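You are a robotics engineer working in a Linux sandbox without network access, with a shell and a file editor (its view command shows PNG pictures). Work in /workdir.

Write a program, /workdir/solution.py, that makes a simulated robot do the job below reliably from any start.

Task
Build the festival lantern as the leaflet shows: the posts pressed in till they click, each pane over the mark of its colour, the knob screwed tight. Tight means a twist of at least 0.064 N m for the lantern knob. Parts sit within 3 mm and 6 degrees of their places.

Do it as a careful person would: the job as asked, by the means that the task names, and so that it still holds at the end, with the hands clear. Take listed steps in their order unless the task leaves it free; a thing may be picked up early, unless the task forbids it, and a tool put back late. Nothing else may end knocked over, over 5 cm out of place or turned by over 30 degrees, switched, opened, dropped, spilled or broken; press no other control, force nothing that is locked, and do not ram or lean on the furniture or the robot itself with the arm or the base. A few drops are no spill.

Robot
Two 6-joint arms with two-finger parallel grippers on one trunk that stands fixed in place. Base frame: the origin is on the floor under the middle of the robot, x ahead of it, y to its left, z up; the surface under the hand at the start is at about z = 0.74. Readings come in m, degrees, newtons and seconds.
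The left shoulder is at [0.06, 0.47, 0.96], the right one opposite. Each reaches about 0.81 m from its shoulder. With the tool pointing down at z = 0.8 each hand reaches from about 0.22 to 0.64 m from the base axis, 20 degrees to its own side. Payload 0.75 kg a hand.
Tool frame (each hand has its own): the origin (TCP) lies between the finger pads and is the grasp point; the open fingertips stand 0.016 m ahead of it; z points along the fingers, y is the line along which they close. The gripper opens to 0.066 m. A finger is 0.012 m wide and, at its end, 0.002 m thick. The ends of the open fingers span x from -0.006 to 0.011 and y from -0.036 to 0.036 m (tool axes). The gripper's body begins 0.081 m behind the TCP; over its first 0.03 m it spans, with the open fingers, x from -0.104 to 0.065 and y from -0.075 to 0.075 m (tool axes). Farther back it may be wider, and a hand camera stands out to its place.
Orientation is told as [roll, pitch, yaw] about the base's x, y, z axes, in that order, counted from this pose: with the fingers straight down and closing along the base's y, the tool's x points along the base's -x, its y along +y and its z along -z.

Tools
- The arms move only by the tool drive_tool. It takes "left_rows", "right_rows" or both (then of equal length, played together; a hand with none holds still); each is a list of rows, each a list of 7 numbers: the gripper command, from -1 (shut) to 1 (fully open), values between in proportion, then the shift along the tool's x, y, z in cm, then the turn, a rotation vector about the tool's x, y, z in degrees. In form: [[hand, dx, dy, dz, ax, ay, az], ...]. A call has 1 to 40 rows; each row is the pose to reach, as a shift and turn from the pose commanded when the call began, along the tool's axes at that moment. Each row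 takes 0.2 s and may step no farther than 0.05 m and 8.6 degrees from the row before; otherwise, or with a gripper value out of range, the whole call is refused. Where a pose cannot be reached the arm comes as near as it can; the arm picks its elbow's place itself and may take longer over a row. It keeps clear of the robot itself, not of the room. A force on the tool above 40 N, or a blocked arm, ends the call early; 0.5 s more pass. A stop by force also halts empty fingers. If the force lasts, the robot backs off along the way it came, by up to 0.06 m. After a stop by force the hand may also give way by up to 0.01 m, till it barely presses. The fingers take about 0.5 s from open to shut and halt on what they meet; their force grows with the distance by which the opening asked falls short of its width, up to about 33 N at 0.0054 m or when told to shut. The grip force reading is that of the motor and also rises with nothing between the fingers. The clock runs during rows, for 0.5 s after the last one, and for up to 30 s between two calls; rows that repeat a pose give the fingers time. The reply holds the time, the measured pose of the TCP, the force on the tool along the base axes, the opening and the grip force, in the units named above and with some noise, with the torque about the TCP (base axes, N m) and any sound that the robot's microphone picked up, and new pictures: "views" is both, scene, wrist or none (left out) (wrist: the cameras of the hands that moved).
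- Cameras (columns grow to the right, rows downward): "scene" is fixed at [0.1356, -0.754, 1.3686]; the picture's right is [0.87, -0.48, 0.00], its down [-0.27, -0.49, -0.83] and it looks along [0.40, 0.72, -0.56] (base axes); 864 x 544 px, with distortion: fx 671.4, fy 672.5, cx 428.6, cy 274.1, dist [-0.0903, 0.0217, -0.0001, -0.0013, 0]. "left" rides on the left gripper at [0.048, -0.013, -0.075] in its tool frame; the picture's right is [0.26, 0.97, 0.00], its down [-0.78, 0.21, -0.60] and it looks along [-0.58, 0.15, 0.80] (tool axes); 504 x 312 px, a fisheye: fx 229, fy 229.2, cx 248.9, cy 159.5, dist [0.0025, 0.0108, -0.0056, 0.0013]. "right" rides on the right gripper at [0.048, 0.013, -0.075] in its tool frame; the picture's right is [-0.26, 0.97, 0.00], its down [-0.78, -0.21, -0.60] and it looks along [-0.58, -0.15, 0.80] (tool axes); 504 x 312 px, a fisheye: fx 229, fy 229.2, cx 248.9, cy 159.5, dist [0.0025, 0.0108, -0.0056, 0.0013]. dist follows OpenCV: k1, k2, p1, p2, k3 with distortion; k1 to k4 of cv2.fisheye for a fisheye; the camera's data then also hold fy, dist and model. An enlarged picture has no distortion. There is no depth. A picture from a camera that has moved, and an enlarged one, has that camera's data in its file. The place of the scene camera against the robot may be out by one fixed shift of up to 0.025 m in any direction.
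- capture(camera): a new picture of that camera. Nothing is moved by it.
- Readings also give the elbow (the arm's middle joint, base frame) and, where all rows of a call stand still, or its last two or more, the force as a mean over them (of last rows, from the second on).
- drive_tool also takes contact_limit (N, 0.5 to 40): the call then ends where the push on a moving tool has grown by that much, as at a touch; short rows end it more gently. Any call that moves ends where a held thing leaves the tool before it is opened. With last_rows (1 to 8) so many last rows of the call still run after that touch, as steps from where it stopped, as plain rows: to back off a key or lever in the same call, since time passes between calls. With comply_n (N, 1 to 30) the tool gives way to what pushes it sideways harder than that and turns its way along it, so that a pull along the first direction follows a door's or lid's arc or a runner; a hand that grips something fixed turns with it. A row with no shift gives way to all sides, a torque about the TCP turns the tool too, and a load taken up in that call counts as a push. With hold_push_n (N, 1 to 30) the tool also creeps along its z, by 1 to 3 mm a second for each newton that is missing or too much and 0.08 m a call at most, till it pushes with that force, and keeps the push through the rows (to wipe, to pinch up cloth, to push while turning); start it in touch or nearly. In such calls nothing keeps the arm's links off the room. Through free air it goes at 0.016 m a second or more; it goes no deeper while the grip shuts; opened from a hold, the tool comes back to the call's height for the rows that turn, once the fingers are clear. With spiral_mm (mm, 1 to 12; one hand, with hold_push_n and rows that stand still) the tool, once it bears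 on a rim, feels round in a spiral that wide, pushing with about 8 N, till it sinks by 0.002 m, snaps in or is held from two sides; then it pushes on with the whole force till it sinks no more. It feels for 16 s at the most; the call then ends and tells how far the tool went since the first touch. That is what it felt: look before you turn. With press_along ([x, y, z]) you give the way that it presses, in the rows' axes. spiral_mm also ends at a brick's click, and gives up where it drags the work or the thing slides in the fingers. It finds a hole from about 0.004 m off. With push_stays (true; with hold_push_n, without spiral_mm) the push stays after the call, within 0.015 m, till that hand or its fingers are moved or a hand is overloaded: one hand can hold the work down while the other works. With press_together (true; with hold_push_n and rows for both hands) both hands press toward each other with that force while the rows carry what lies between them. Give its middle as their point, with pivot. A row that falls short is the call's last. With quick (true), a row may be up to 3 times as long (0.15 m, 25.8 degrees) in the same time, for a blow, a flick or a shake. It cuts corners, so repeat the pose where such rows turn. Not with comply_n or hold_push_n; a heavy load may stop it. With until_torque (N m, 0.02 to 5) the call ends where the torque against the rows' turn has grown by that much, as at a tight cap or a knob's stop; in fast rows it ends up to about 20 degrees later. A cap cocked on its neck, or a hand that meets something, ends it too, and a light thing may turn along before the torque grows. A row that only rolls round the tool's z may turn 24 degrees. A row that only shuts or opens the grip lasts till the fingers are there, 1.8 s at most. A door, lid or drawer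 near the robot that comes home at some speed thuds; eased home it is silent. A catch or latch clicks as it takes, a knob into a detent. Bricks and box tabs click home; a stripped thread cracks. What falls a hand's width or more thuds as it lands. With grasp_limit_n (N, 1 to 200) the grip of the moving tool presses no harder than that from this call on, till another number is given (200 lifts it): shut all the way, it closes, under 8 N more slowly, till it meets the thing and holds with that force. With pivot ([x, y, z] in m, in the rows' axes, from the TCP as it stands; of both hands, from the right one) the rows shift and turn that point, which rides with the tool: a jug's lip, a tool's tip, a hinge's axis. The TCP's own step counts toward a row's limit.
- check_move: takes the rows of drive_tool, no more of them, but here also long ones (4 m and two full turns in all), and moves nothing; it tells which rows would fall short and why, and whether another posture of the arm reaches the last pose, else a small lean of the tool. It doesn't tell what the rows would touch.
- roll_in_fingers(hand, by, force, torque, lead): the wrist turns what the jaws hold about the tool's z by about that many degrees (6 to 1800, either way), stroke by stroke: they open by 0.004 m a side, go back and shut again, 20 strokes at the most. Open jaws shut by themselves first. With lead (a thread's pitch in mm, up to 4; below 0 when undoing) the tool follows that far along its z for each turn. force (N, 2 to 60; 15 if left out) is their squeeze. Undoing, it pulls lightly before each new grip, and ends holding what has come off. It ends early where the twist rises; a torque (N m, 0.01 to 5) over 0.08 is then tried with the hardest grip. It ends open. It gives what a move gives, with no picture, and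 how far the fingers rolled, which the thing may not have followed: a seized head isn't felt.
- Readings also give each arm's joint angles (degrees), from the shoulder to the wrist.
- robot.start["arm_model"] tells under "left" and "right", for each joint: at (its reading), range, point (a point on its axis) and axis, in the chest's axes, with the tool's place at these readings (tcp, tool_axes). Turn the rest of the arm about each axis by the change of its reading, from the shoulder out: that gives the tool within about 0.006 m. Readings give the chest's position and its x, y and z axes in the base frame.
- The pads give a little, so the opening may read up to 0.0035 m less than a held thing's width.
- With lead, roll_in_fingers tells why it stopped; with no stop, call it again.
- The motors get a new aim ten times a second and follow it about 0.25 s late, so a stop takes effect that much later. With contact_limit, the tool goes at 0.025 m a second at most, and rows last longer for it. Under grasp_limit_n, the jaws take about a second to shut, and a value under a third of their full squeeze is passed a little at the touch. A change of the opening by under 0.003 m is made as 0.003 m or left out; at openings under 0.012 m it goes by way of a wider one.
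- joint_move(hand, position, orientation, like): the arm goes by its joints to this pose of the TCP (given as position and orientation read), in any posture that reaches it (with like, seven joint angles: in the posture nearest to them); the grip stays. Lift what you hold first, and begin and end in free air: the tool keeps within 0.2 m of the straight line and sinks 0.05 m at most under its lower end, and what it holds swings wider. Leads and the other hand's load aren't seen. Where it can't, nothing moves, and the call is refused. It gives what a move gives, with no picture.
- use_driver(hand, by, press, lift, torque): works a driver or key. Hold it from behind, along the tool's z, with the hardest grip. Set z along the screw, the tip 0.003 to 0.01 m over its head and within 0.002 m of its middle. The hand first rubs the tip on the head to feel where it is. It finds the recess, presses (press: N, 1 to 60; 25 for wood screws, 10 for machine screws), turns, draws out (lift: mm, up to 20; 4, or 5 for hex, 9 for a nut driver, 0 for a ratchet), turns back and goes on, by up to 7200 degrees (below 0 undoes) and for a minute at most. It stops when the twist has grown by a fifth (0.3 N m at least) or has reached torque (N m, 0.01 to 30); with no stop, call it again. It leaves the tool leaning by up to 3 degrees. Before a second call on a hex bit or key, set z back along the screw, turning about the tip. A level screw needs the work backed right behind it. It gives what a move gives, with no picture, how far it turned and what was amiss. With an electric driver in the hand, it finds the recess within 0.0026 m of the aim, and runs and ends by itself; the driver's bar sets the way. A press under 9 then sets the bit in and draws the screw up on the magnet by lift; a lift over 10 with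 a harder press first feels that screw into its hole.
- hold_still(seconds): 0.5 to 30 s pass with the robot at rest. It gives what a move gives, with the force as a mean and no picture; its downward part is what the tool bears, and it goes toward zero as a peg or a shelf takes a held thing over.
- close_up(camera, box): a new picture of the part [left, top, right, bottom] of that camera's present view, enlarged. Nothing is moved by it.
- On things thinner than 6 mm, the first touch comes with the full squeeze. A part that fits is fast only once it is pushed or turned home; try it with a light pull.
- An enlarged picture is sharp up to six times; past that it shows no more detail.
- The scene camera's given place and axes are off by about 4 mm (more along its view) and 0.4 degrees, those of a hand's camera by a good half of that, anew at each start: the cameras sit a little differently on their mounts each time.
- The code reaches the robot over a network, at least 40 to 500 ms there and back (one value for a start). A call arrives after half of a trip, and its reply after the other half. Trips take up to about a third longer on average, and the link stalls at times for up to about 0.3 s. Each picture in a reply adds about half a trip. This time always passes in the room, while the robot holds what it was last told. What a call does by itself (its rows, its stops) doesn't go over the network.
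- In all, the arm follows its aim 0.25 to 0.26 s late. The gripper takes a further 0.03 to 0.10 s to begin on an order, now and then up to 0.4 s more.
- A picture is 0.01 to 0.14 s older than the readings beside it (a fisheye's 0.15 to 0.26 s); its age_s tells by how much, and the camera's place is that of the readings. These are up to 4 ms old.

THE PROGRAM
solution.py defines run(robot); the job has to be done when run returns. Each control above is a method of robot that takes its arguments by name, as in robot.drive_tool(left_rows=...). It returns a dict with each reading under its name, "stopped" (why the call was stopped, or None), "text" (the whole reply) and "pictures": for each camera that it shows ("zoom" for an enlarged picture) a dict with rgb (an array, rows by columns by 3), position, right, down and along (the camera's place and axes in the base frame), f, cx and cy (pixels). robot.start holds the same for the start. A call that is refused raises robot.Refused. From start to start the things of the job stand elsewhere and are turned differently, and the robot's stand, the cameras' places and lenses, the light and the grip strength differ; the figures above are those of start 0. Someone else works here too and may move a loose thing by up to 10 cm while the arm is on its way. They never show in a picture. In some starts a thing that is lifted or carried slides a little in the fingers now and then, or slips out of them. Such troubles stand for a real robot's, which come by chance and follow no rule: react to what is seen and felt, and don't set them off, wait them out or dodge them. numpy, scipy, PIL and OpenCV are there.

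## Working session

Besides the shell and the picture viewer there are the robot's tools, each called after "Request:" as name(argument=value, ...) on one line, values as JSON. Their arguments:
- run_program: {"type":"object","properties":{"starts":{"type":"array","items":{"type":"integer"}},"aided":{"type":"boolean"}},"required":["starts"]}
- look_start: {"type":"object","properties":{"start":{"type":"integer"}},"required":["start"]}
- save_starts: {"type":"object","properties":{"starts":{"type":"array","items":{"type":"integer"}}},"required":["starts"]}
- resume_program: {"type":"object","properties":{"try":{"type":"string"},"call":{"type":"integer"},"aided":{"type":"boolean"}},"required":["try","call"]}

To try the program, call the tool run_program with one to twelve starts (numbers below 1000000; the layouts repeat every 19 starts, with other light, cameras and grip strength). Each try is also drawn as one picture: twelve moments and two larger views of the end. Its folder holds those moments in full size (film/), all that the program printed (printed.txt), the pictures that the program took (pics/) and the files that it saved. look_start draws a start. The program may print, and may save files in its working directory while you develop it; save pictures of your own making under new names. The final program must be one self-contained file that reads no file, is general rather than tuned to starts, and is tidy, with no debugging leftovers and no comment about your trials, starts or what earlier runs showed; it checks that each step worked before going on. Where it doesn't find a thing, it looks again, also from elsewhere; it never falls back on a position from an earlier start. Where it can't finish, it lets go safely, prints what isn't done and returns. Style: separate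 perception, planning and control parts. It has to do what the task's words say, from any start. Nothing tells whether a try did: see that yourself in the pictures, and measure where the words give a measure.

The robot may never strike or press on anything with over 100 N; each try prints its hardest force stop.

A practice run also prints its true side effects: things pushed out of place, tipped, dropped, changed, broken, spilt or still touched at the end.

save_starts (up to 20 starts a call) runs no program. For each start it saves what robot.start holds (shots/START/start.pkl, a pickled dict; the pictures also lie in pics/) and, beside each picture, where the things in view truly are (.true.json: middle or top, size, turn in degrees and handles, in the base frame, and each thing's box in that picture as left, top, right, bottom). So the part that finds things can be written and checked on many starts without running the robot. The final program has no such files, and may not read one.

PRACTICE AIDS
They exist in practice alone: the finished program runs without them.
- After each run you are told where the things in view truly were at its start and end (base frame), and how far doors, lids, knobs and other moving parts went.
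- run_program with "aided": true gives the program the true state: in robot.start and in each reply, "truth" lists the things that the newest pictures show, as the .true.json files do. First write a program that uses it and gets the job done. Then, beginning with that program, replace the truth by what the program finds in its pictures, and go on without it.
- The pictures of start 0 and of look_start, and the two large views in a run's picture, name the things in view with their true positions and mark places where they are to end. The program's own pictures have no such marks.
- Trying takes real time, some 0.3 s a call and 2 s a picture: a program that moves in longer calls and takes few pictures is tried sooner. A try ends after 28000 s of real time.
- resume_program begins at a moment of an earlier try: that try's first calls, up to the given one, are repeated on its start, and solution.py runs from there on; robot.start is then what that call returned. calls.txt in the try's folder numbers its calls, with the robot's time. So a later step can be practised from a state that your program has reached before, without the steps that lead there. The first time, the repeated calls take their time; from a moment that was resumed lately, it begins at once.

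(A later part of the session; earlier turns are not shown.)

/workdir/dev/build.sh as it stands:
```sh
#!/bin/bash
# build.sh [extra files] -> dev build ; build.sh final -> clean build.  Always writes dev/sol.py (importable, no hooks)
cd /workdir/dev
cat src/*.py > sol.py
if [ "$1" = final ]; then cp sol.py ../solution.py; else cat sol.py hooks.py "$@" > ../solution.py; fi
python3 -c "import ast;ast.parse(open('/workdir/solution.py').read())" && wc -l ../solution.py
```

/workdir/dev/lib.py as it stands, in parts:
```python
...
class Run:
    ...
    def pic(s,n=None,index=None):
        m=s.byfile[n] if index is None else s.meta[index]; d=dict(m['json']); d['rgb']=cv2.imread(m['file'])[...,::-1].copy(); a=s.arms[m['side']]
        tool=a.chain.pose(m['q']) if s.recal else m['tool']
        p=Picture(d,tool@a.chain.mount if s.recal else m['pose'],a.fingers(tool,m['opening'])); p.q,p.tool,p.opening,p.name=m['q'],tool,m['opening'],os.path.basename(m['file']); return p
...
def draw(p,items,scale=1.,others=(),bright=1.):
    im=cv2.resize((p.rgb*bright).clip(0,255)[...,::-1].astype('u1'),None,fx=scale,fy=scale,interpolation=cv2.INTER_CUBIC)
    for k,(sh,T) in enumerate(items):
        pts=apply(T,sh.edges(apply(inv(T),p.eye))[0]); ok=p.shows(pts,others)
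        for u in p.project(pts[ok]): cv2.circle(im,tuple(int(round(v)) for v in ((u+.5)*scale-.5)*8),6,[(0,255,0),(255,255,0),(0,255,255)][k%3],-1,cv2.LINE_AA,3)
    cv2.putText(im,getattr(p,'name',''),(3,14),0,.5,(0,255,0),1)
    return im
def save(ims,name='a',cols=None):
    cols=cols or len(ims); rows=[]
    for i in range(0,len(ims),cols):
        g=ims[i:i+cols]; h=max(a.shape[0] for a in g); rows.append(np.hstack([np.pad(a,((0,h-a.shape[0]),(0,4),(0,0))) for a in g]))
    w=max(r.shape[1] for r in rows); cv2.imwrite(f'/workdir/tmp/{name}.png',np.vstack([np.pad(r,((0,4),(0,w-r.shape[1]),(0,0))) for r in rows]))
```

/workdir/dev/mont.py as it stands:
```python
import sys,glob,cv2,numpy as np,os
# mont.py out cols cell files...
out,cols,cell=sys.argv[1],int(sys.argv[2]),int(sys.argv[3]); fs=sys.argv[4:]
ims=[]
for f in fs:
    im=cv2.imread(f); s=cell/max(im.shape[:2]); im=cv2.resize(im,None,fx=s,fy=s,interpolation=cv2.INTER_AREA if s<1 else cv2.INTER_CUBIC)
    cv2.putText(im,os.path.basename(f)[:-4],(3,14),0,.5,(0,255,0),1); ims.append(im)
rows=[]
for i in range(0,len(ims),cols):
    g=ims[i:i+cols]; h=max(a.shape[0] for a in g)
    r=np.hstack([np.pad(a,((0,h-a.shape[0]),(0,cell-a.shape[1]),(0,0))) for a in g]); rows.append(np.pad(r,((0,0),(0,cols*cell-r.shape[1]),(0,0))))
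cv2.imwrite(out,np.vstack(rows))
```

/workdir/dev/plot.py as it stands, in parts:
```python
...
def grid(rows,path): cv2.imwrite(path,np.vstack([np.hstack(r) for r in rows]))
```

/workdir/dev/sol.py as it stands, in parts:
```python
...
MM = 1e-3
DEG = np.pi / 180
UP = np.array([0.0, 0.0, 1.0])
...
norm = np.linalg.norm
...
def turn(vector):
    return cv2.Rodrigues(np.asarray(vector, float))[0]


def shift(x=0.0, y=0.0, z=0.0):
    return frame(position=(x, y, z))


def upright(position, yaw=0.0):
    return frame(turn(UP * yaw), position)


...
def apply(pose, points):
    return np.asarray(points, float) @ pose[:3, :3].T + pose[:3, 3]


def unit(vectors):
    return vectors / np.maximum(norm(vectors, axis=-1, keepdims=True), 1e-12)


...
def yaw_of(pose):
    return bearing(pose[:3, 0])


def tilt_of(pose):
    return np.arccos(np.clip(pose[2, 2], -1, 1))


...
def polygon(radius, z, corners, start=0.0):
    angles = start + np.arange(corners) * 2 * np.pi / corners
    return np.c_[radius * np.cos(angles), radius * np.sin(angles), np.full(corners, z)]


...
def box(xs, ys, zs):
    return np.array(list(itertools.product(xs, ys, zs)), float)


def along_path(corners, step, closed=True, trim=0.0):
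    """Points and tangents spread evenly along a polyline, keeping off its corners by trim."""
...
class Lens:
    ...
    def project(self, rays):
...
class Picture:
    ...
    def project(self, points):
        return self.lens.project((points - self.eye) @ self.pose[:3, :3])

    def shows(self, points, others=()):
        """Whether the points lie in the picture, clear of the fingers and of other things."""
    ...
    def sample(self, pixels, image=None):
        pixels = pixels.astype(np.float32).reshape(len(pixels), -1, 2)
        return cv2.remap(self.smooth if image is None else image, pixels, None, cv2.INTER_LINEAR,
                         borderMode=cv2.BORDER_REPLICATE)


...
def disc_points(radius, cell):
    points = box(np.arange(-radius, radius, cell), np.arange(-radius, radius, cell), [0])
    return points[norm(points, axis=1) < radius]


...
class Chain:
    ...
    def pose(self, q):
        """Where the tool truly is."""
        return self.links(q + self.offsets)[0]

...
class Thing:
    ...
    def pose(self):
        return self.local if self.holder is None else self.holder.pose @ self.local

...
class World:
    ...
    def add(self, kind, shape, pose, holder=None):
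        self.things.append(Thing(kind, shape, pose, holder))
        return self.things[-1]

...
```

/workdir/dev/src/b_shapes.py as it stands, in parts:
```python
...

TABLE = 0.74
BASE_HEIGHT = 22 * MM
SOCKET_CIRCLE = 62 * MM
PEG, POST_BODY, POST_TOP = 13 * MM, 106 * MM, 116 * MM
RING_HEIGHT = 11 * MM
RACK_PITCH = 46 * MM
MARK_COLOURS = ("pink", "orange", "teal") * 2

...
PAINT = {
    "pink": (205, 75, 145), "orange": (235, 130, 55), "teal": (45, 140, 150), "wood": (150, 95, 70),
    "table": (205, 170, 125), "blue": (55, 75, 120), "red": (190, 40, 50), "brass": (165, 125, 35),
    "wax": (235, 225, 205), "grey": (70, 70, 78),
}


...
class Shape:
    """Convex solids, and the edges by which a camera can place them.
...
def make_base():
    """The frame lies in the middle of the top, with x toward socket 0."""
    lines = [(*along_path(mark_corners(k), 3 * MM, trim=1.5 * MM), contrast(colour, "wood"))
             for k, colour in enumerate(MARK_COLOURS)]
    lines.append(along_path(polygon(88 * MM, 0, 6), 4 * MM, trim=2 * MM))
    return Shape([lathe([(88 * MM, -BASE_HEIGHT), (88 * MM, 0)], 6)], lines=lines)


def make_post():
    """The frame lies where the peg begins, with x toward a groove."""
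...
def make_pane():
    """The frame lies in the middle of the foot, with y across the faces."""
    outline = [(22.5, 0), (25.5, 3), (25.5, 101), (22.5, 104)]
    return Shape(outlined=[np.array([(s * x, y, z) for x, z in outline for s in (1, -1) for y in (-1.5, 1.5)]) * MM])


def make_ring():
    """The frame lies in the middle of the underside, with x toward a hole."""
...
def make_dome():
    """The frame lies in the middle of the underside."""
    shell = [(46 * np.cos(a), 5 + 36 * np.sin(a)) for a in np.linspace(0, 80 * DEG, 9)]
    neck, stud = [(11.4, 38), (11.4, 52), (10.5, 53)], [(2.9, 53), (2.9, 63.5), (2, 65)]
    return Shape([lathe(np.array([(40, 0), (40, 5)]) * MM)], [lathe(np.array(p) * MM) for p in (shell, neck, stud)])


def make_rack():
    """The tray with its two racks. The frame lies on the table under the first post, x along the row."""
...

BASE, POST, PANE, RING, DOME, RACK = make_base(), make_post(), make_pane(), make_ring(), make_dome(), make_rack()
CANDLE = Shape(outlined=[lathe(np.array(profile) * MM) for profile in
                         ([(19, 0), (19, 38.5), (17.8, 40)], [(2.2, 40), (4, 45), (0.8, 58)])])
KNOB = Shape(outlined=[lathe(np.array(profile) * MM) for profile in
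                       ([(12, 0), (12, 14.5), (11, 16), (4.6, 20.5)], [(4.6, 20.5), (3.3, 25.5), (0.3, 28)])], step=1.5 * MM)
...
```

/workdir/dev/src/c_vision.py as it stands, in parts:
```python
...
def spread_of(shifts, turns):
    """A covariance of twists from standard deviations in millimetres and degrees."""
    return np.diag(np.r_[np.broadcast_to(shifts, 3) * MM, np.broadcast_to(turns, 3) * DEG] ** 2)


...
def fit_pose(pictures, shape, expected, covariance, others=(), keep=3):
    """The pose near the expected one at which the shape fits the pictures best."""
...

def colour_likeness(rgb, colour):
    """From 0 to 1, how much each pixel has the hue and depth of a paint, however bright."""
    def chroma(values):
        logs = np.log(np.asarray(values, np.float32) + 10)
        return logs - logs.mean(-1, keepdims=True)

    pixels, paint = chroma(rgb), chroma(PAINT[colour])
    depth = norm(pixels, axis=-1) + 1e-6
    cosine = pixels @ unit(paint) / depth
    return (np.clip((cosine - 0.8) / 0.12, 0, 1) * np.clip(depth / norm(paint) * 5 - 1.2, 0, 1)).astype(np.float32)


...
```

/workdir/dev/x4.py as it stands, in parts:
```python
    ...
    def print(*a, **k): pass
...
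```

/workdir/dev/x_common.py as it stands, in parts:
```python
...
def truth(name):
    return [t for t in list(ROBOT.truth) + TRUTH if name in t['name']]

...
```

View /workdir/tmp/a.png

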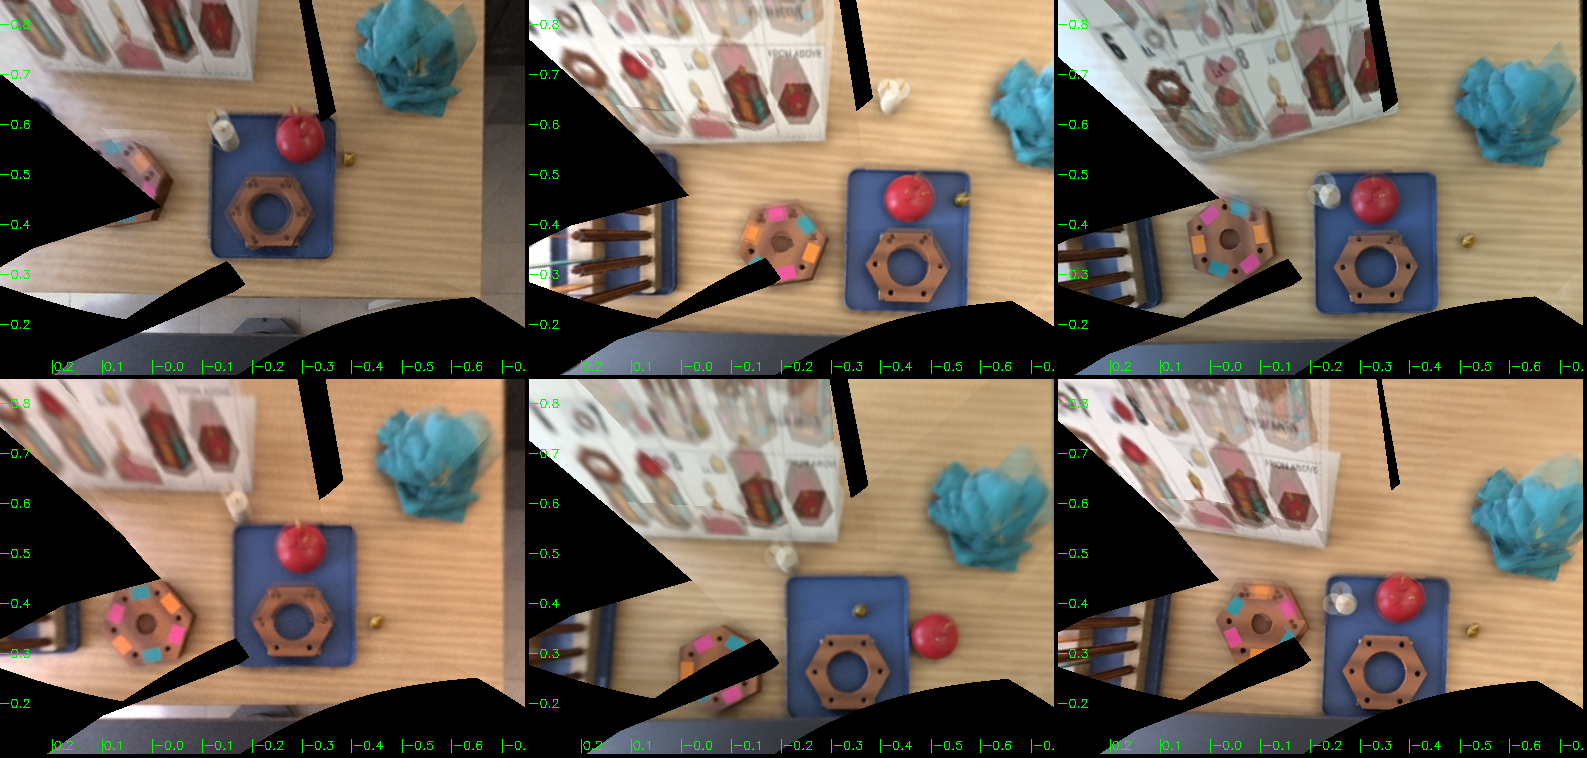

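```bash
cd /workdir/dev
cat > m9.py <<'E'
from lib import *
TR={}
import re
for b in open('/workdir/tmp/truth.txt').read().split('== ')[1:]:
    L=b.split('\n'); d={}
    for l in L[1:]:
        for k in ('candle','dome','ring','base','posts'):
            if k in l: d[k]=np.array([float(x) for x in re.findall(r'\[([^\]]*)\]',l)[0].split(',')])
    TR[int(L[0].split()[0])]=d
KN={0:(.53,-.392),5:(.45,-.56),11:(.368,-.52),13:(.362,-.447),16:(.385,-.36),17:(.345,-.53)}
def ch(c):
    l=np.log(np.asarray(c,float)+10); return np.stack([l[...,0]-l[...,1],l[...,2]-l[...,1],l.mean(-1)],-1)
if __name__=='__main__':
  for s in (0,5,11,13,16,17):
    r=Run(f'011_start{s}',True); ks=[k for k in sorted(r.byfile) if 'zoom' not in r.byfile[k]['file']]; t=TR[s]
    for k in ks[-3:-1]:
        p=r.pic(k); g=box(np.arange(.25,.7,.01),np.arange(-.65,0,.01),[TABLE]); g=g[p.shows(g)]; tb=np.median(p.sample(p.project(g))[:,0],0)
        out=[f'{s:2d} table {ch(tb)}']
        for n,c,rad in [('cand',t['candle']-[0,0,.008],.013),('dome',t['dome'],.03),('knob',np.r_[KN[s],.752],.007),('ring',t['ring']+[.052,0,.005],.008),('tray',t['ring']-[0,0,.01],.02)]:
            g=c+disc_points(rad,.002); g=g[p.shows(g)]
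            if len(g): c=ch(p.sample(p.project(g))[:,0])-ch(tb); out.append(f'{n} {np.median(c,0)}±{c.std(0)[1]:.2f}')
        print(' '.join(out))
E
python3 m9.py
```

```text
 0 table [ 0.2  -0.25  4.87] cand [-0.16  0.22  0.17]±0.06 dome [ 0.77  0.42 -0.43]±0.10 ring [ 0.16  0.02 -0.38]±0.02 tray [-0.35  0.53 -0.67]±0.02
 0 table [ 0.21 -0.23  4.81] cand [-0.16  0.17  0.32]±0.10 dome [ 0.79  0.39 -0.38]±0.13 knob [-0.07 -0.27  0.06]±0.06 ring [ 0.16 -0.01 -0.37]±0.03 tray [-0.37  0.53 -0.63]±0.02
 5 table [ 0.22 -0.19  5.04] dome [ 0.82  0.32 -0.35]±0.11 knob [-0.11 -0.24  0.04]±0.12 ring [ 0.15 -0.05 -0.35]±0.02 tray [-0.35  0.45 -0.52]±0.02
 5 table [ 0.19 -0.25  5.17] cand [-0.11  0.13  0.16]±0.11 dome [ 0.89  0.41 -0.47]±0.08 knob [-0.07 -0.28 -0.1 ]±0.07
11 table [ 0.09 -0.17  4.93] cand [-0.12  0.12  0.41]±0.04 dome [ 0.78  0.24 -0.42]±0.12 knob [-0.   -0.35 -0.07]±0.18 ring [ 0.17  0.   -0.35]±0.01 tray [-0.35  0.51 -0.54]±0.02
11 table [ 0.08 -0.17  4.93] cand [-0.12  0.11  0.42]±0.09 dome [ 0.92  0.29 -0.48]±0.11
13 table [ 0.26 -0.23  5.  ] cand [-0.11  0.11  0.2 ]±0.03 dome [ 0.72  0.26 -0.41]±0.14 knob [-0.09 -0.22  0.13]±0.05 ring [ 0.15  0.02 -0.37]±0.01 tray [-0.34  0.52 -0.62]±0.02
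13 table [ 0.27 -0.19  5.01] cand [-0.14  0.07  0.42]±0.04 dome [ 0.8   0.26 -0.4 ]±0.12 ring [ 0.15 -0.05 -0.36]±0.01 tray [-0.35  0.46 -0.56]±0.02
16 table [ 0.16 -0.17  4.95] cand [-0.14  0.07  0.4 ]±0.03 dome [ 0.83  0.23 -0.45]±0.14 knob [-0.12 -0.16  0.15]±0.14 ring [ 0.16 -0.04 -0.36]±0.01 tray [-0.36  0.47 -0.58]±0.02
16 table [ 0.14 -0.19  4.97] cand [-0.12  0.1   0.35]±0.06 knob [-0.06 -0.18 -0.25]±0.12
17 table [ 0.21 -0.2   5.06] cand [-0.18  0.18  0.3 ]±0.14 dome [ 0.7   0.38 -0.36]±0.15 knob [-0.01 -0.49 -0.28]±0.20 ring [ 0.16 -0.02 -0.38]±0.01 tray [-0.35  0.48 -0.58]±0.02
17 table [ 0.2  -0.22  5.06] cand [-0.21  0.31 -0.45]±0.16 dome [ 0.85  0.39 -0.44]±0.09
```

```bash
cd /workdir/dev && python3 - <<'E'
s=open('src/c_vision.py').read()
i=s.index('def colour_likeness')
s=s[:i]+'''def tints_of(rgb):
    """Colours as the logarithms of red over green, of blue over green and of their brightness."""
    logs = np.log(np.asarray(rgb, np.float32) + 10)
    return np.stack([logs[..., 0] - logs[..., 1], logs[..., 2] - logs[..., 1], logs.mean(-1)], -1)


def vivid_likeness(rgb, paint):
    """From 0 to 1, how much each pixel has the hue and depth of a paint, however bright."""
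    def chroma(values):
        logs = np.log(np.asarray(values, np.float32) + 10)
        return logs - logs.mean(-1, keepdims=True)

    pixels, wanted = chroma(rgb), chroma(PAINT[paint])
    depth = norm(pixels, axis=-1) + 1e-6
    cosine = pixels @ unit(wanted) / depth
    return np.clip((cosine - 0.8) / 0.12, 0, 1) * np.clip(depth / norm(wanted) * 5 - 1.2, 0, 1)


class TopView:
    """A picture laid onto a grid over the table, as if all that it shows lay at one height."""

    CELL = 3 * MM
    UNSEEN = 0.25

    def __init__(self, picture, area=WORK_AREA, others=()):
        self.picture, self.others = picture, others
        self.grid = np.stack(np.meshgrid(*[np.arange(a, b, self.CELL) for a, b in zip(*area)], [TABLE], indexing="ij"), -1)[:, :, 0]
        self.pixels, self.paint, self.layer = (functools.cache(f) for f in (self.pixels, self.paint, self.layer))

    def pixels(self, height):
        points = self.grid + UP * height
        return self.picture.project(points), self.picture.shows(points.reshape(-1, 3), self.others).reshape(points.shape[:2])

    def paint(self, name):
        """How much each pixel looks like a paint. Plain paints are told by comparing them with the table."""
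        picture = self.picture
        if name == "vivid":
            return np.max([self.paint(colour) for colour in MARK_COLOURS[:3]], axis=0)
        if name not in PLAIN_PAINT:
            return vivid_likeness(picture.smooth, name).astype(np.float32)
        tints = tints_of(picture.smooth)
        table = picture.sample(picture.project(TABLE_SAMPLES), tints)[picture.shows(TABLE_SAMPLES), 0]
        warm = table[vivid_likeness(np.exp(np.c_[table[:, 0], 0 * table[:, 0], table[:, 1]] + 5), "table") > 0.5]
        table = np.median(warm[warm[:, 2] >= np.median(warm[:, 2]) - 0.15], axis=0) if len(warm) > 20 else tints_of(PAINT["table"])
        middle, spread = np.array(PLAIN_PAINT[name])
        return np.exp(-0.5 * (((tints - table - middle) / spread) ** 2).sum(-1) ** 2 / 4).astype(np.float32)

    def layer(self, paint, height):
        pixels, shown = self.pixels(height)
        return np.where(shown, self.picture.sample(pixels, self.paint(paint)), self.UNSEEN).astype(np.float32)

    def mean_around(self, layer, points):
        """For each cell the mean of the layer at these points around it."""
        index = np.rint(points[:, :2] / self.CELL).astype(int)
        half = np.abs(index).max()
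        kernel = np.zeros((2 * half + 1, 2 * half + 1), np.float32)
        np.add.at(kernel, tuple((index + half).T), 1 / len(points))
        return cv2.filter2D(layer, -1, kernel, borderType=cv2.BORDER_REPLICATE)

    def spot(self, pattern, count):
        """The likeliest places of a pattern: scores, and poses on the table."""
        scores = np.array([sum(weight * self.mean_around(self.layer(paint, height), points @ turn(UP * yaw).T)
                               for paint, height, points, weight in pattern.patches) for yaw in pattern.yaws])
        best, yaws = scores.max(0), pattern.yaws[scores.argmax(0)]
        found = []
        for _ in range(count):
            cell = np.unravel_index(best.argmax(), best.shape)
            found.append((best[cell], upright(self.grid[cell], yaws[cell])))
            best[norm(self.grid - self.grid[cell], axis=2) < 0.02] = -np.inf
        return found
'''
open('src/c_vision.py','w').write(s)

s=open('src/b_shapes.py').read()
s=s.replace('''    "pink": (205, 75, 145), "orange": (235, 130, 55), "teal": (45, 140, 150), "wood": (150, 95, 70),
    "table": (205, 170, 125), "blue": (55, 75, 120), "red": (190, 40, 50), "brass": (165, 125, 35),
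    "wax": (235, 225, 205), "grey": (70, 70, 78),
}
''','''    "pink": (205, 75, 145), "orange": (235, 130, 55), "teal": (45, 140, 150), "red": (190, 40, 50),
    "wood": (150, 95, 70), "table": (195, 160, 125),
}
# How paints of little colour differ from the table (see tints_of), and how much that varies.
PLAIN_PAINT = {
    "table": ((0, 0, -0.05), (0.07, 0.07, 0.3)), "wood": ((0.16, -0.02, -0.37), (0.06, 0.08, 0.25)),
    "wax": ((-0.15, 0.16, 0.2), (0.07, 0.08, 0.35)), "brass": ((-0.03, -0.45, -0.3), (0.12, 0.2, 0.5)),
    "blue": ((-0.35, 0.5, -0.6), (0.12, 0.15, 0.35)), "dark": ((0.2, 0.05, -1.5), (0.22, 0.2, 0.5)),
}
''')
s=s.replace('''TABLE = 0.74
''','''TABLE = 0.74
WORK_AREA = np.array([(0.12, -0.72), (0.8, 0.6)])
TABLE_SAMPLES = box(np.arange(0.25, 0.7, 0.015), np.arange(-0.65, 0.45, 0.015), [TABLE])
TRAY_FLOOR = 4 * MM
''')
s=s.replace('''BASE, POST, PANE, RING, DOME, RACK = make_base(), make_post(), make_pane(), make_ring(), make_dome(), make_rack()
''','''def make_tray():
    """The rim of the tray that holds the ring. The frame lies on the table under its middle."""
    bars = [box((s * 138, s * 143), (-122, 122), (0, 11)) for s in (1, -1)]
    bars += [box((-143, 143), (s * 117, s * 122), (0, 11)) for s in (1, -1)]
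    rim = np.array([(143, 122, 10), (-143, 122, 10), (-143, -122, 10), (143, -122, 10)]) * MM
    return Shape([corners * MM for corners in bars], lines=[along_path(rim, 6 * MM, trim=20 * MM)])


BASE, POST, PANE, RING, DOME = make_base(), make_post(), make_pane(), make_ring(), make_dome()
RACK, TRAY = make_rack(), make_tray()
''')
s+='''
class Pattern:
    """The paints by which a thing is first made out in a wide picture.

    A patch holds a paint, a height over the table, points about the thing's middle and a weight,
    which is negative where the paint should not be. period is the turn after which it looks the same.
    """

    def __init__(self, patches, period=0.0, step=6 * DEG):
        self.patches = [(paint, height * MM, points, weight) for paint, height, points, weight in patches]
        self.yaws = np.arange(0, max(period, step) - step / 2, step)


def patch(xs, ys):
    """Points all over a rectangle that is given in millimetres."""
    return box(np.arange(xs[0], xs[1] + 0.1, 1.5), np.arange(ys[0], ys[1] + 0.1, 1.5), [0]) * MM


def band(inner, outer, corners=48):
    """Points between two regular polygons with these radii in millimetres."""
    return np.vstack([along_path(polygon(r * MM, 0, corners), 1.5 * MM)[0] for r in np.arange(inner + 0.5, outer, 1.5)])


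def border(xs, ys, inner, outer):
    """Points along a rectangle, from inner to outer millimetres outside it."""
    points = patch(np.add(xs, (-outer, outer)), np.add(ys, (-outer, outer)))
    outside = np.abs(points[:, :2] / MM - [np.mean(xs), np.mean(ys)]) - [np.ptp(xs) / 2, np.ptp(ys) / 2]
    return points[outside.max(1) > inner]


def marks(*bays):
    return np.vstack([apply(upright((0, 0, 0), (30 + 60 * k) * DEG), patch((48, 72), (-17, 17))) for k in bays])


def row(points):
    return np.vstack([points + (RACK_PITCH * k, 0, 0) for k in range(6)])


PATTERNS = {
    "base": Pattern([("pink", 22, marks(0, 3), 0.5), ("pink", 22, marks(1, 2, 4, 5), -0.5), ("pink", 22, band(0, 40), -0.5),
                     ("teal", 22, marks(2, 5), 0.5), ("teal", 22, marks(0, 1, 3, 4), -0.5), ("teal", 22, band(0, 40), -0.5)], np.pi),
    "ring": Pattern([("wood", 23, band(52, 78, 6), 1), ("wood", 23, band(0, 34), -0.6), ("wood", 23, band(84, 96, 6), -0.6)], 60 * DEG, 4 * DEG),
    "tray": Pattern([("blue", 8, border((-143, 143), (-122, 122), -14, -2), 1),
                     ("blue", 8, border((-143, 143), (-122, 122), 2, 14), -1)], np.pi, 3 * DEG),
    "dome": Pattern([("red", 12, band(0, 42), 0.6), ("red", 30, band(0, 30), 0.4), ("red", 12, band(54, 66), -1)]),
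    "candle": Pattern([("wax", 4, band(0, 17), 0.4), ("wax", 22, band(0, 17), 0.3), ("wax", 41, band(9, 17), 0.3),
                       ("wax", 4, band(23, 30), -0.5), ("wax", 41, band(23, 30), -0.5)]),
    "knob": Pattern([("brass", 6, band(0, 10), 0.5), ("brass", 15, band(0, 10), 0.5), ("brass", 8, band(18, 26), -1)]),
    "rack": Pattern([("dark", 50, row(band(0, 6)), 0.15), ("dark", 115, row(band(0, 6)), 0.15),
                     ("vivid", 50, row(patch((0, 0), (98, 142))), 0.15), ("vivid", 100, row(patch((0, 0), (98, 142))), 0.15),
                     ("blue", 8, border((-23, 253), (-42, 192), -12, -2), 0.4),
                     ("blue", 8, border((-23, 253), (-42, 192), 2, 12), -0.4)], 2 * np.pi, 3 * DEG),
}

'''
open('src/b_shapes.py','w').write(s)
E
./build.sh && cat > t_spot.py <<'E'
from lib import *
from m9 import TR,KN
SH=dict(candle=(CANDLE,.002),dome=(DOME,.004),knob=(KNOB,.002),ring=(RING,.012),base=(BASE,.022),tray=(TRAY,0))
kinds=sys.argv[1:] or SH
for s in (0,5,11,13,16,17):
    r=Run(f'011_start{s}',True); ks=[k for k in sorted(r.byfile) if 'zoom' not in r.byfile[k]['file']]; t=dict(TR[s]); t['knob']=np.r_[KN[s],0]; t['tray']=t['ring']+[.065,0,0]
    for k in ks[-3:]:
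        p=r.pic(k); t0=time.time(); v=TopView(p,np.array([(.12,-.72),(.8,.2)])); out=[]
        for kind in kinds:
            c=v.spot(PATTERNS[kind],3 if len(kinds)>2 else 5); sh,z=SH[kind]; o=[]
            for sc,T in c[:1 if len(kinds)>2 else 5]:
                f=fit_pose([p],sh,shift(z=z)@T,spread_of((3,3,2),(1,1,3 if kind in('ring','base','tray') else .1)),keep=2)
                d=norm(f.pose[:2,3]-t[kind][:2])*1e3
                o.append('%.2f/%.2f/%s'%(sc,f.share,'*%.0f'%d if d<20 else '-'))
            out.append(kind+' '+' '.join(o))
        print(s,k,' | '.join(out),'%.1fs'%(time.time()-t0))
E
python3 t_spot.py; python3 t_spot.py candle
```

```text
1180 ../solution.py
0 30 candle 0.53/0.91/*13 | dome 0.91/0.77/*13 | knob 0.14/0.38/- | ring 0.73/0.67/*10 | base 0.22/0.22/- | tray 0.46/0.99/*9 2.5s
0 33 candle 0.64/0.90/*13 | dome 0.96/0.75/*12 | knob 0.54/0.72/*6 | ring 0.66/0.57/*10 | base 0.26/0.23/- | tray 0.42/1.00/*11 2.7s
0 35 candle 0.29/0.30/- | dome 0.17/0.37/- | knob 0.38/0.47/- | ring 0.27/0.61/*9 | base 0.29/0.20/- | tray 0.29/0.99/- 2.3s
5 32 candle 0.48/0.44/- | dome 0.82/0.74/*18 | knob 0.59/0.49/*5 | ring 0.83/0.62/*14 | base 0.64/0.83/*16 | tray 0.52/0.94/- 2.5s
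5 34 candle 0.61/0.75/- | dome 0.94/0.86/*18 | knob 0.80/0.74/- | ring 0.14/0.26/- | base 0.35/0.89/*16 | tray 0.31/0.86/- 2.9s
5 37 candle 0.56/0.83/- | dome 0.98/0.87/*18 | knob 0.42/0.68/*4 | ring 0.23/0.61/*14 | base 0.28/0.22/- | tray 0.37/0.00/- 2.7s
11 32 candle 0.56/0.93/*6 | dome 0.92/0.78/*5 | knob 0.60/0.61/- | ring 0.73/0.63/*4 | base 0.29/0.17/- | tray 0.48/0.91/*13 2.3s
11 35 candle 0.84/0.86/*6 | dome 0.96/0.93/*5 | knob 0.84/0.57/- | ring 0.13/0.28/- | base 0.85/0.88/*8 | tray 0.30/0.98/- 2.4s
11 37 candle 0.53/0.94/*8 | dome 0.93/0.85/*7 | knob 0.44/0.66/*5 | ring 0.06/0.30/- | base 0.30/0.20/- | tray 0.26/0.98/- 2.2s
13 32 candle 0.33/0.39/- | dome 0.93/0.74/*1 | knob 0.49/0.67/*7 | ring 0.73/0.54/*4 | base 0.28/0.13/- | tray 0.49/0.91/*14 2.4s
13 35 candle 0.54/0.75/*4 | dome 0.98/0.74/*3 | knob 0.34/0.60/- | ring 0.31/0.47/*3 | base 0.78/0.75/*3 | tray 0.39/0.00/- 2.2s
13 37 candle 0.30/0.28/- | dome 0.82/0.79/*4 | knob 0.43/0.69/*8 | ring 0.23/0.51/*4 | base 0.28/0.17/- | tray 0.30/0.97/- 2.2s
16 32 candle 0.47/0.46/- | dome 0.97/0.57/*7 | knob 0.56/0.73/- | ring 0.77/0.53/*3 | base 0.25/0.14/- | tray 0.53/0.73/*18 3.4s
16 35 candle 0.72/0.91/*5 | dome 0.57/0.36/- | knob 0.77/0.72/- | ring 0.16/0.22/- | base 0.31/0.16/- | tray 0.29/0.98/*18 2.4s
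16 37 candle 0.45/0.82/*6 | dome 0.75/0.34/*15 | knob 0.55/0.60/*5 | ring 0.06/0.27/- | base 0.27/0.18/- | tray 0.28/0.88/*18 2.4s
17 32 candle 0.64/0.88/*19 | dome 0.94/0.73/*20 | knob 0.58/0.80/*2 | ring 0.76/0.57/*15 | base 0.25/0.18/- | tray 0.47/0.96/- 2.8s
17 34 candle 0.91/0.93/*19 | dome 0.80/0.34/*19 | knob 0.65/0.52/- | ring 0.16/0.31/- | base 0.68/0.92/*19 | tray 0.23/0.73/- 3.1s
17 37 candle 0.61/0.95/*18 | dome 0.95/0.82/*20 | knob 0.49/0.69/*3 | ring 0.07/0.23/- | base 0.28/0.23/- | tray 0.22/0.98/- 2.2s
0 30 candle 0.53/0.91/*13 0.37/0.36/- 0.34/0.42/- 0.34/0.37/- 0.32/0.48/- 0.3s
0 33 candle 0.64/0.90/*13 0.44/0.49/- 0.42/0.37/- 0.37/0.35/- 0.36/0.48/- 0.3s
0 35 candle 0.29/0.30/- 0.28/0.45/- 0.26/0.37/- 0.25/0.41/- 0.23/0.25/- 0.2s
5 32 candle 0.48/0.44/- 0.47/0.38/- 0.41/0.37/- 0.41/0.36/- 0.40/0.32/- 0.3s
5 34 candle 0.61/0.75/- 0.53/0.34/- 0.43/0.41/- 0.42/0.31/- 0.39/0.35/- 0.3s
5 37 candle 0.56/0.83/- 0.34/0.37/- 0.32/0.35/- 0.32/0.42/- 0.31/0.50/- 0.4s
11 32 candle 0.56/0.93/*6 0.45/0.61/- 0.41/0.48/- 0.41/0.27/- 0.39/0.51/- 0.4s
11 35 candle 0.84/0.86/*6 0.42/0.36/- 0.39/0.26/- 0.39/0.36/- 0.39/0.44/- 0.4s
11 37 candle 0.53/0.94/*8 0.40/0.54/- 0.40/0.45/- 0.34/0.58/- 0.33/0.54/- 0.2s
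13 32 candle 0.33/0.39/- 0.32/0.36/- 0.32/0.39/- 0.32/0.37/- 0.30/0.24/- 0.3s
13 35 candle 0.54/0.75/*4 0.43/0.40/- 0.38/0.27/- 0.37/0.40/- 0.35/0.40/- 0.4s
13 37 candle 0.30/0.28/- 0.24/0.28/- 0.17/0.49/- 0.16/0.23/- 0.14/0.22/- 0.3s
16 32 candle 0.47/0.46/- 0.47/0.26/- 0.43/0.73/*7 0.40/0.25/- 0.40/0.26/- 0.4s
16 35 candle 0.72/0.91/*5 0.55/0.31/- 0.46/0.56/- 0.43/0.42/- 0.42/0.24/- 0.3s
16 37 candle 0.45/0.82/*6 0.38/0.42/- 0.33/0.27/- 0.30/0.31/- 0.29/0.32/- 0.3s
17 32 candle 0.64/0.88/*19 0.39/0.42/- 0.35/0.37/- 0.34/0.38/- 0.31/0.21/- 0.5s
17 34 candle 0.91/0.93/*19 0.51/0.35/- 0.42/0.34/- 0.42/0.31/- 0.41/0.44/- 0.4s
17 37 candle 0.61/0.95/*18 0.45/0.40/- 0.44/0.34/- 0.39/0.40/*3 0.35/0.46/- 0.3s
```

```bash
cd /workdir/dev && python3 - <<'E'
s=open('src/c_vision.py').read()
s=s.replace('''        if name == "vivid":
            return np.max([self.paint(colour) for colour in MARK_COLOURS[:3]], axis=0)
''','''        if isinstance(name, tuple):
            return np.max([self.paint(one) for one in name], axis=0)
''')
open('src/c_vision.py','w').write(s)
s=open('src/b_shapes.py').read()
s=s.replace('''("vivid", 50, row(patch((0, 0), (98, 142))), 0.15), ("vivid", 100,''','''(PANE_COLOURS, 50, row(patch((0, 0), (98, 142))), 0.15), (PANE_COLOURS, 100,''')
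s=s.replace('''MARK_COLOURS = ("pink", "orange", "teal") * 2''','''PANE_COLOURS = ("pink", "orange", "teal")
MARK_COLOURS = PANE_COLOURS * 2''')
s=s.replace('''Pattern([("brass", 6, band(0, 10), 0.5), ("brass", 15, band(0, 10), 0.5), ("brass", 8, band(18, 26), -1)])''','''Pattern([("brass", 6, band(0, 10), 0.3), ("brass", 15, band(0, 10), 0.3), ("brass", 8, band(18, 26), -0.5),
                     (("table", "blue"), 8, band(18, 30), 0.4)])''')
open('src/b_shapes.py','w').write(s)
E
./build.sh; python3 t_spot.py knob; cat > m8.py <<'E'
from lib import *
for n in ('006_start1','009_start1'):
    r=Run(n); print(n,[(k,r.byfile[k]['side'][0]) for k in sorted(r.byfile)]); print([(x[0],np.round(x[1],3)) for x in r.notes if not isinstance(x[0],str)])
E
python3 m8.py
```

```text
1182 ../solution.py
0 30 knob 0.42/0.31/- 0.41/0.33/- 0.41/0.37/- 0.41/0.51/- 0.41/0.29/- 0.3s
0 33 knob 0.59/0.72/*6 0.42/0.35/- 0.42/0.24/- 0.42/0.26/- 0.42/0.41/- 0.3s
0 35 knob 0.47/0.79/*8 0.42/0.25/- 0.42/0.23/- 0.41/0.25/- 0.41/0.35/- 0.3s
5 32 knob 0.70/0.49/*9 0.41/0.25/- 0.41/0.32/- 0.41/0.18/- 0.41/0.30/- 0.3s
5 34 knob 0.70/0.70/*3 0.50/0.74/- 0.42/0.20/- 0.41/0.39/- 0.41/0.37/- 0.3s
5 37 knob 0.59/0.67/*4 0.41/0.31/- 0.41/0.25/- 0.41/0.24/- 0.41/0.18/- 0.3s
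11 32 knob 0.71/0.74/*4 0.41/0.22/- 0.41/0.14/- 0.41/0.29/- 0.41/0.27/- 0.3s
11 35 knob 0.52/0.57/- 0.41/0.15/- 0.41/0.19/- 0.41/0.25/- 0.41/0.16/- 0.4s
11 37 knob 0.66/0.66/*5 0.41/0.19/- 0.41/0.17/- 0.41/0.17/- 0.41/0.17/- 0.4s
13 32 knob 0.66/0.67/*7 0.41/0.23/- 0.41/0.25/- 0.41/0.25/- 0.41/0.14/- 0.4s
13 35 knob 0.42/0.25/- 0.41/0.29/- 0.41/0.26/- 0.41/0.27/- 0.41/0.41/- 0.3s
13 37 knob 0.58/0.69/*8 0.42/0.26/- 0.41/0.25/- 0.41/0.28/- 0.41/0.20/- 0.4s
16 32 knob 0.59/0.60/*6 0.41/0.22/- 0.41/0.20/- 0.41/0.19/- 0.41/0.26/- 0.3s
16 35 knob 0.47/0.72/- 0.41/0.30/- 0.41/0.23/- 0.41/0.30/- 0.41/0.39/- 0.4s
16 37 knob 0.61/0.60/*5 0.41/0.29/- 0.41/0.29/- 0.41/0.30/- 0.41/0.30/- 0.3s
17 32 knob 0.73/0.80/*2 0.41/0.25/- 0.41/0.26/- 0.41/0.31/- 0.41/0.26/- 0.3s
17 34 knob 0.42/0.52/- 0.41/0.28/- 0.41/0.32/- 0.41/0.33/- 0.41/0.22/- 0.3s
17 37 knob 0.68/0.69/*3 0.41/0.29/- 0.41/0.25/- 0.41/0.25/- 0.41/0.29/- 0.3s
006_start1 [(6, 'r'), (8, 'r'), (9, 'r'), (12, 'r'), (15, 'r'), (17, 'r'), (20, 'r'), (22, 'r'), (25, 'r'), (27, 'r'), (30, 'r'), (32, 'r'), (35, 'r'), (39, 'l'), (41, 'l'), (42, 'l'), (45, 'l'), (48, 'l'), (50, 'l'), (53, 'l'), (55, 'l'), (58, 'l'), (60, 'l'), (63, 'l'), (65, 'l'), (68, 'l'), (70, 'l'), (72, 'l')]
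[(8, array([ 0.46, -0.28,  0.78])), (9, array([ 0.46, -0.28,  0.78])), (10, array([ 0.46, -0.28,  0.8 ])), (11, array([ 0.48, -0.15,  0.77])), (12, array([ 0.48, -0.15,  0.77])), (21, array([0.32, 0.24, 0.87])), (22, array([0.32, 0.24, 0.87])), (23, array([0.32, 0.24, 0.87])), (24, array([0.27, 0.24, 0.77])), (25, array([0.26, 0.36, 0.8 ])), (26, array([0.31, 0.36, 0.84])), (27, array([0.38, 0.31, 0.8 ]))]
009_start1 [(4, 'r'), (7, 'r'), (8, 'r'), (10, 'r'), (11, 'r'), (14, 'r'), (17, 'r'), (21, 'r'), (24, 'r'), (26, 'r'), (29, 'r'), (31, 'r'), (34, 'r'), (37, 'r'), (44, 'r'), (51, 'r'), (55, 'l'), (57, 'l'), (59, 'l'), (61, 'l'), (62, 'l'), (65, 'l'), (68, 'l'), (72, 'l'), (75, 'l'), (78, 'l'), (80, 'l'), (88, 'r'), (90, 'r'), (92, 'r'), (93, 'r'), (98, 'l'), (99, 'l'), (101, 'l'), (102, 'l'), (110, 'l'), (120, 'l'), (123, 'l'), (131, 'l'), (132, 'l'), (134, 'l'), (135, 'l'), (136, 'l'), (146, 'l')]
[(12, array([ 0.35, -0.37,  0.75])), (13, array([ 0.35, -0.37,  0.75]))]
```

```bash
cd /workdir/dev && python3 mont.py ../tmp/a.png 6 300 ../runs/006_start1/pics/0{20,22,25,27,30,32,35}_*.png ../runs/009_start1/pics/0{26,29,31,34,37}_*.png
```

```text
(no output)
```

View /workdir/tmp/a.png

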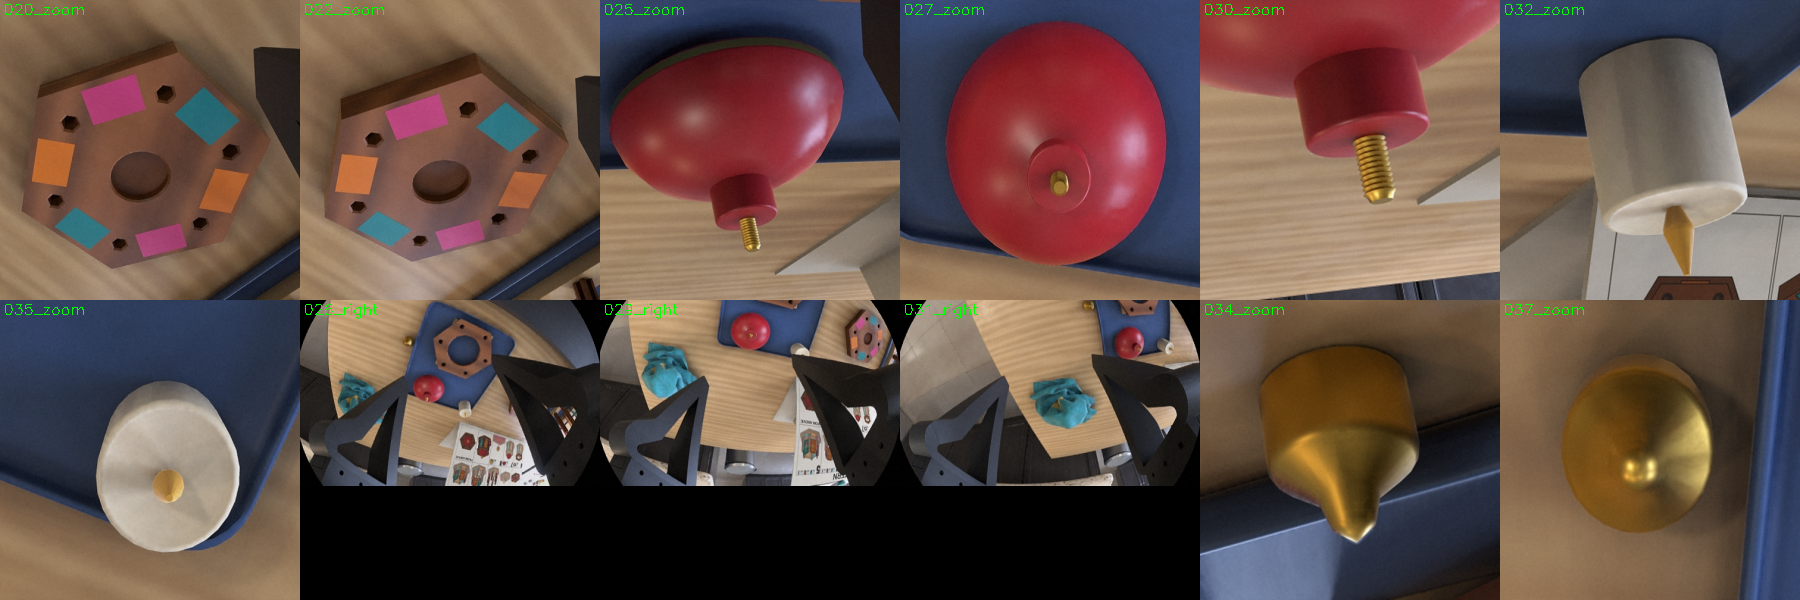

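```bash
cd /workdir/dev && cat > m8.py <<'E'
from lib import *
r=Run('006_start1',True); ims=[]
P=[r.pic(k) for k in (25,27,30)]
f=fit_pose(P,DOME,upright((.457,-.282,.744)),spread_of((8,8,2),(2,2,.1)))
f=fit_pose(P,DOME,f.pose,spread_of((1,1,1),(2,2,.1))); print(f.share,f.pose[:3,3]*1e3,tilt_of(f.pose)/DEG)
ims+=[draw(p,[(DOME,f.pose)],1.2,bright=1.3) for p in P[:2]]
r=Run('009_start1',True)
P=[r.pic(k) for k in (34,37)]
sc,T=TopView(r.pic(26)).spot(PATTERNS['knob'],1)[0]; print(sc,T[:3,3])
f=fit_pose(P,KNOB,T,spread_of((3,3,2),(1,1,.1))); print(f.share,f.pose[:3,3]*1e3,tilt_of(f.pose)/DEG)
ims+=[draw(p,[(KNOB,f.pose)],1.2) for p in P[:1]]
r=Run('011_start17',True); p=r.pic(32); v=TopView(p); sc,T=v.spot(PATTERNS['ring'],1)[0]
f=fit_pose([p],RING,shift(z=.012)@T,spread_of((3,3,2),(1,1,3))); print(f.share,f.pose[:3,3]*1e3,tilt_of(f.pose)/DEG)
sc,T=v.spot(PATTERNS['tray'],1)[0]; g=fit_pose([p],TRAY,T,spread_of((3,3,.3),(.1,.1,2))); print(g.share,g.pose[:3,3]*1e3,yaw_of(g.pose)/DEG)
ims+=[draw(p,[(RING,f.pose),(TRAY,g.pose)],3.5)[:700,480:1200]]
save(ims,cols=2)
E
python3 m8.py
```

```text
0.5834464605641845 [ 460.9  -278.16  746.36] 2.960268462029172
0.6032057 [ 0.35 -0.37  0.74]
0.7372653220185625 [ 345.84 -376.05  740.33] 1.0064254816021971
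0.569284325339189 [ 258.19 -354.11  751.39] 0.06910057115296125
0.9534847877575365 [ 308.   -357.11  740.  ] 177.31816822872196
```

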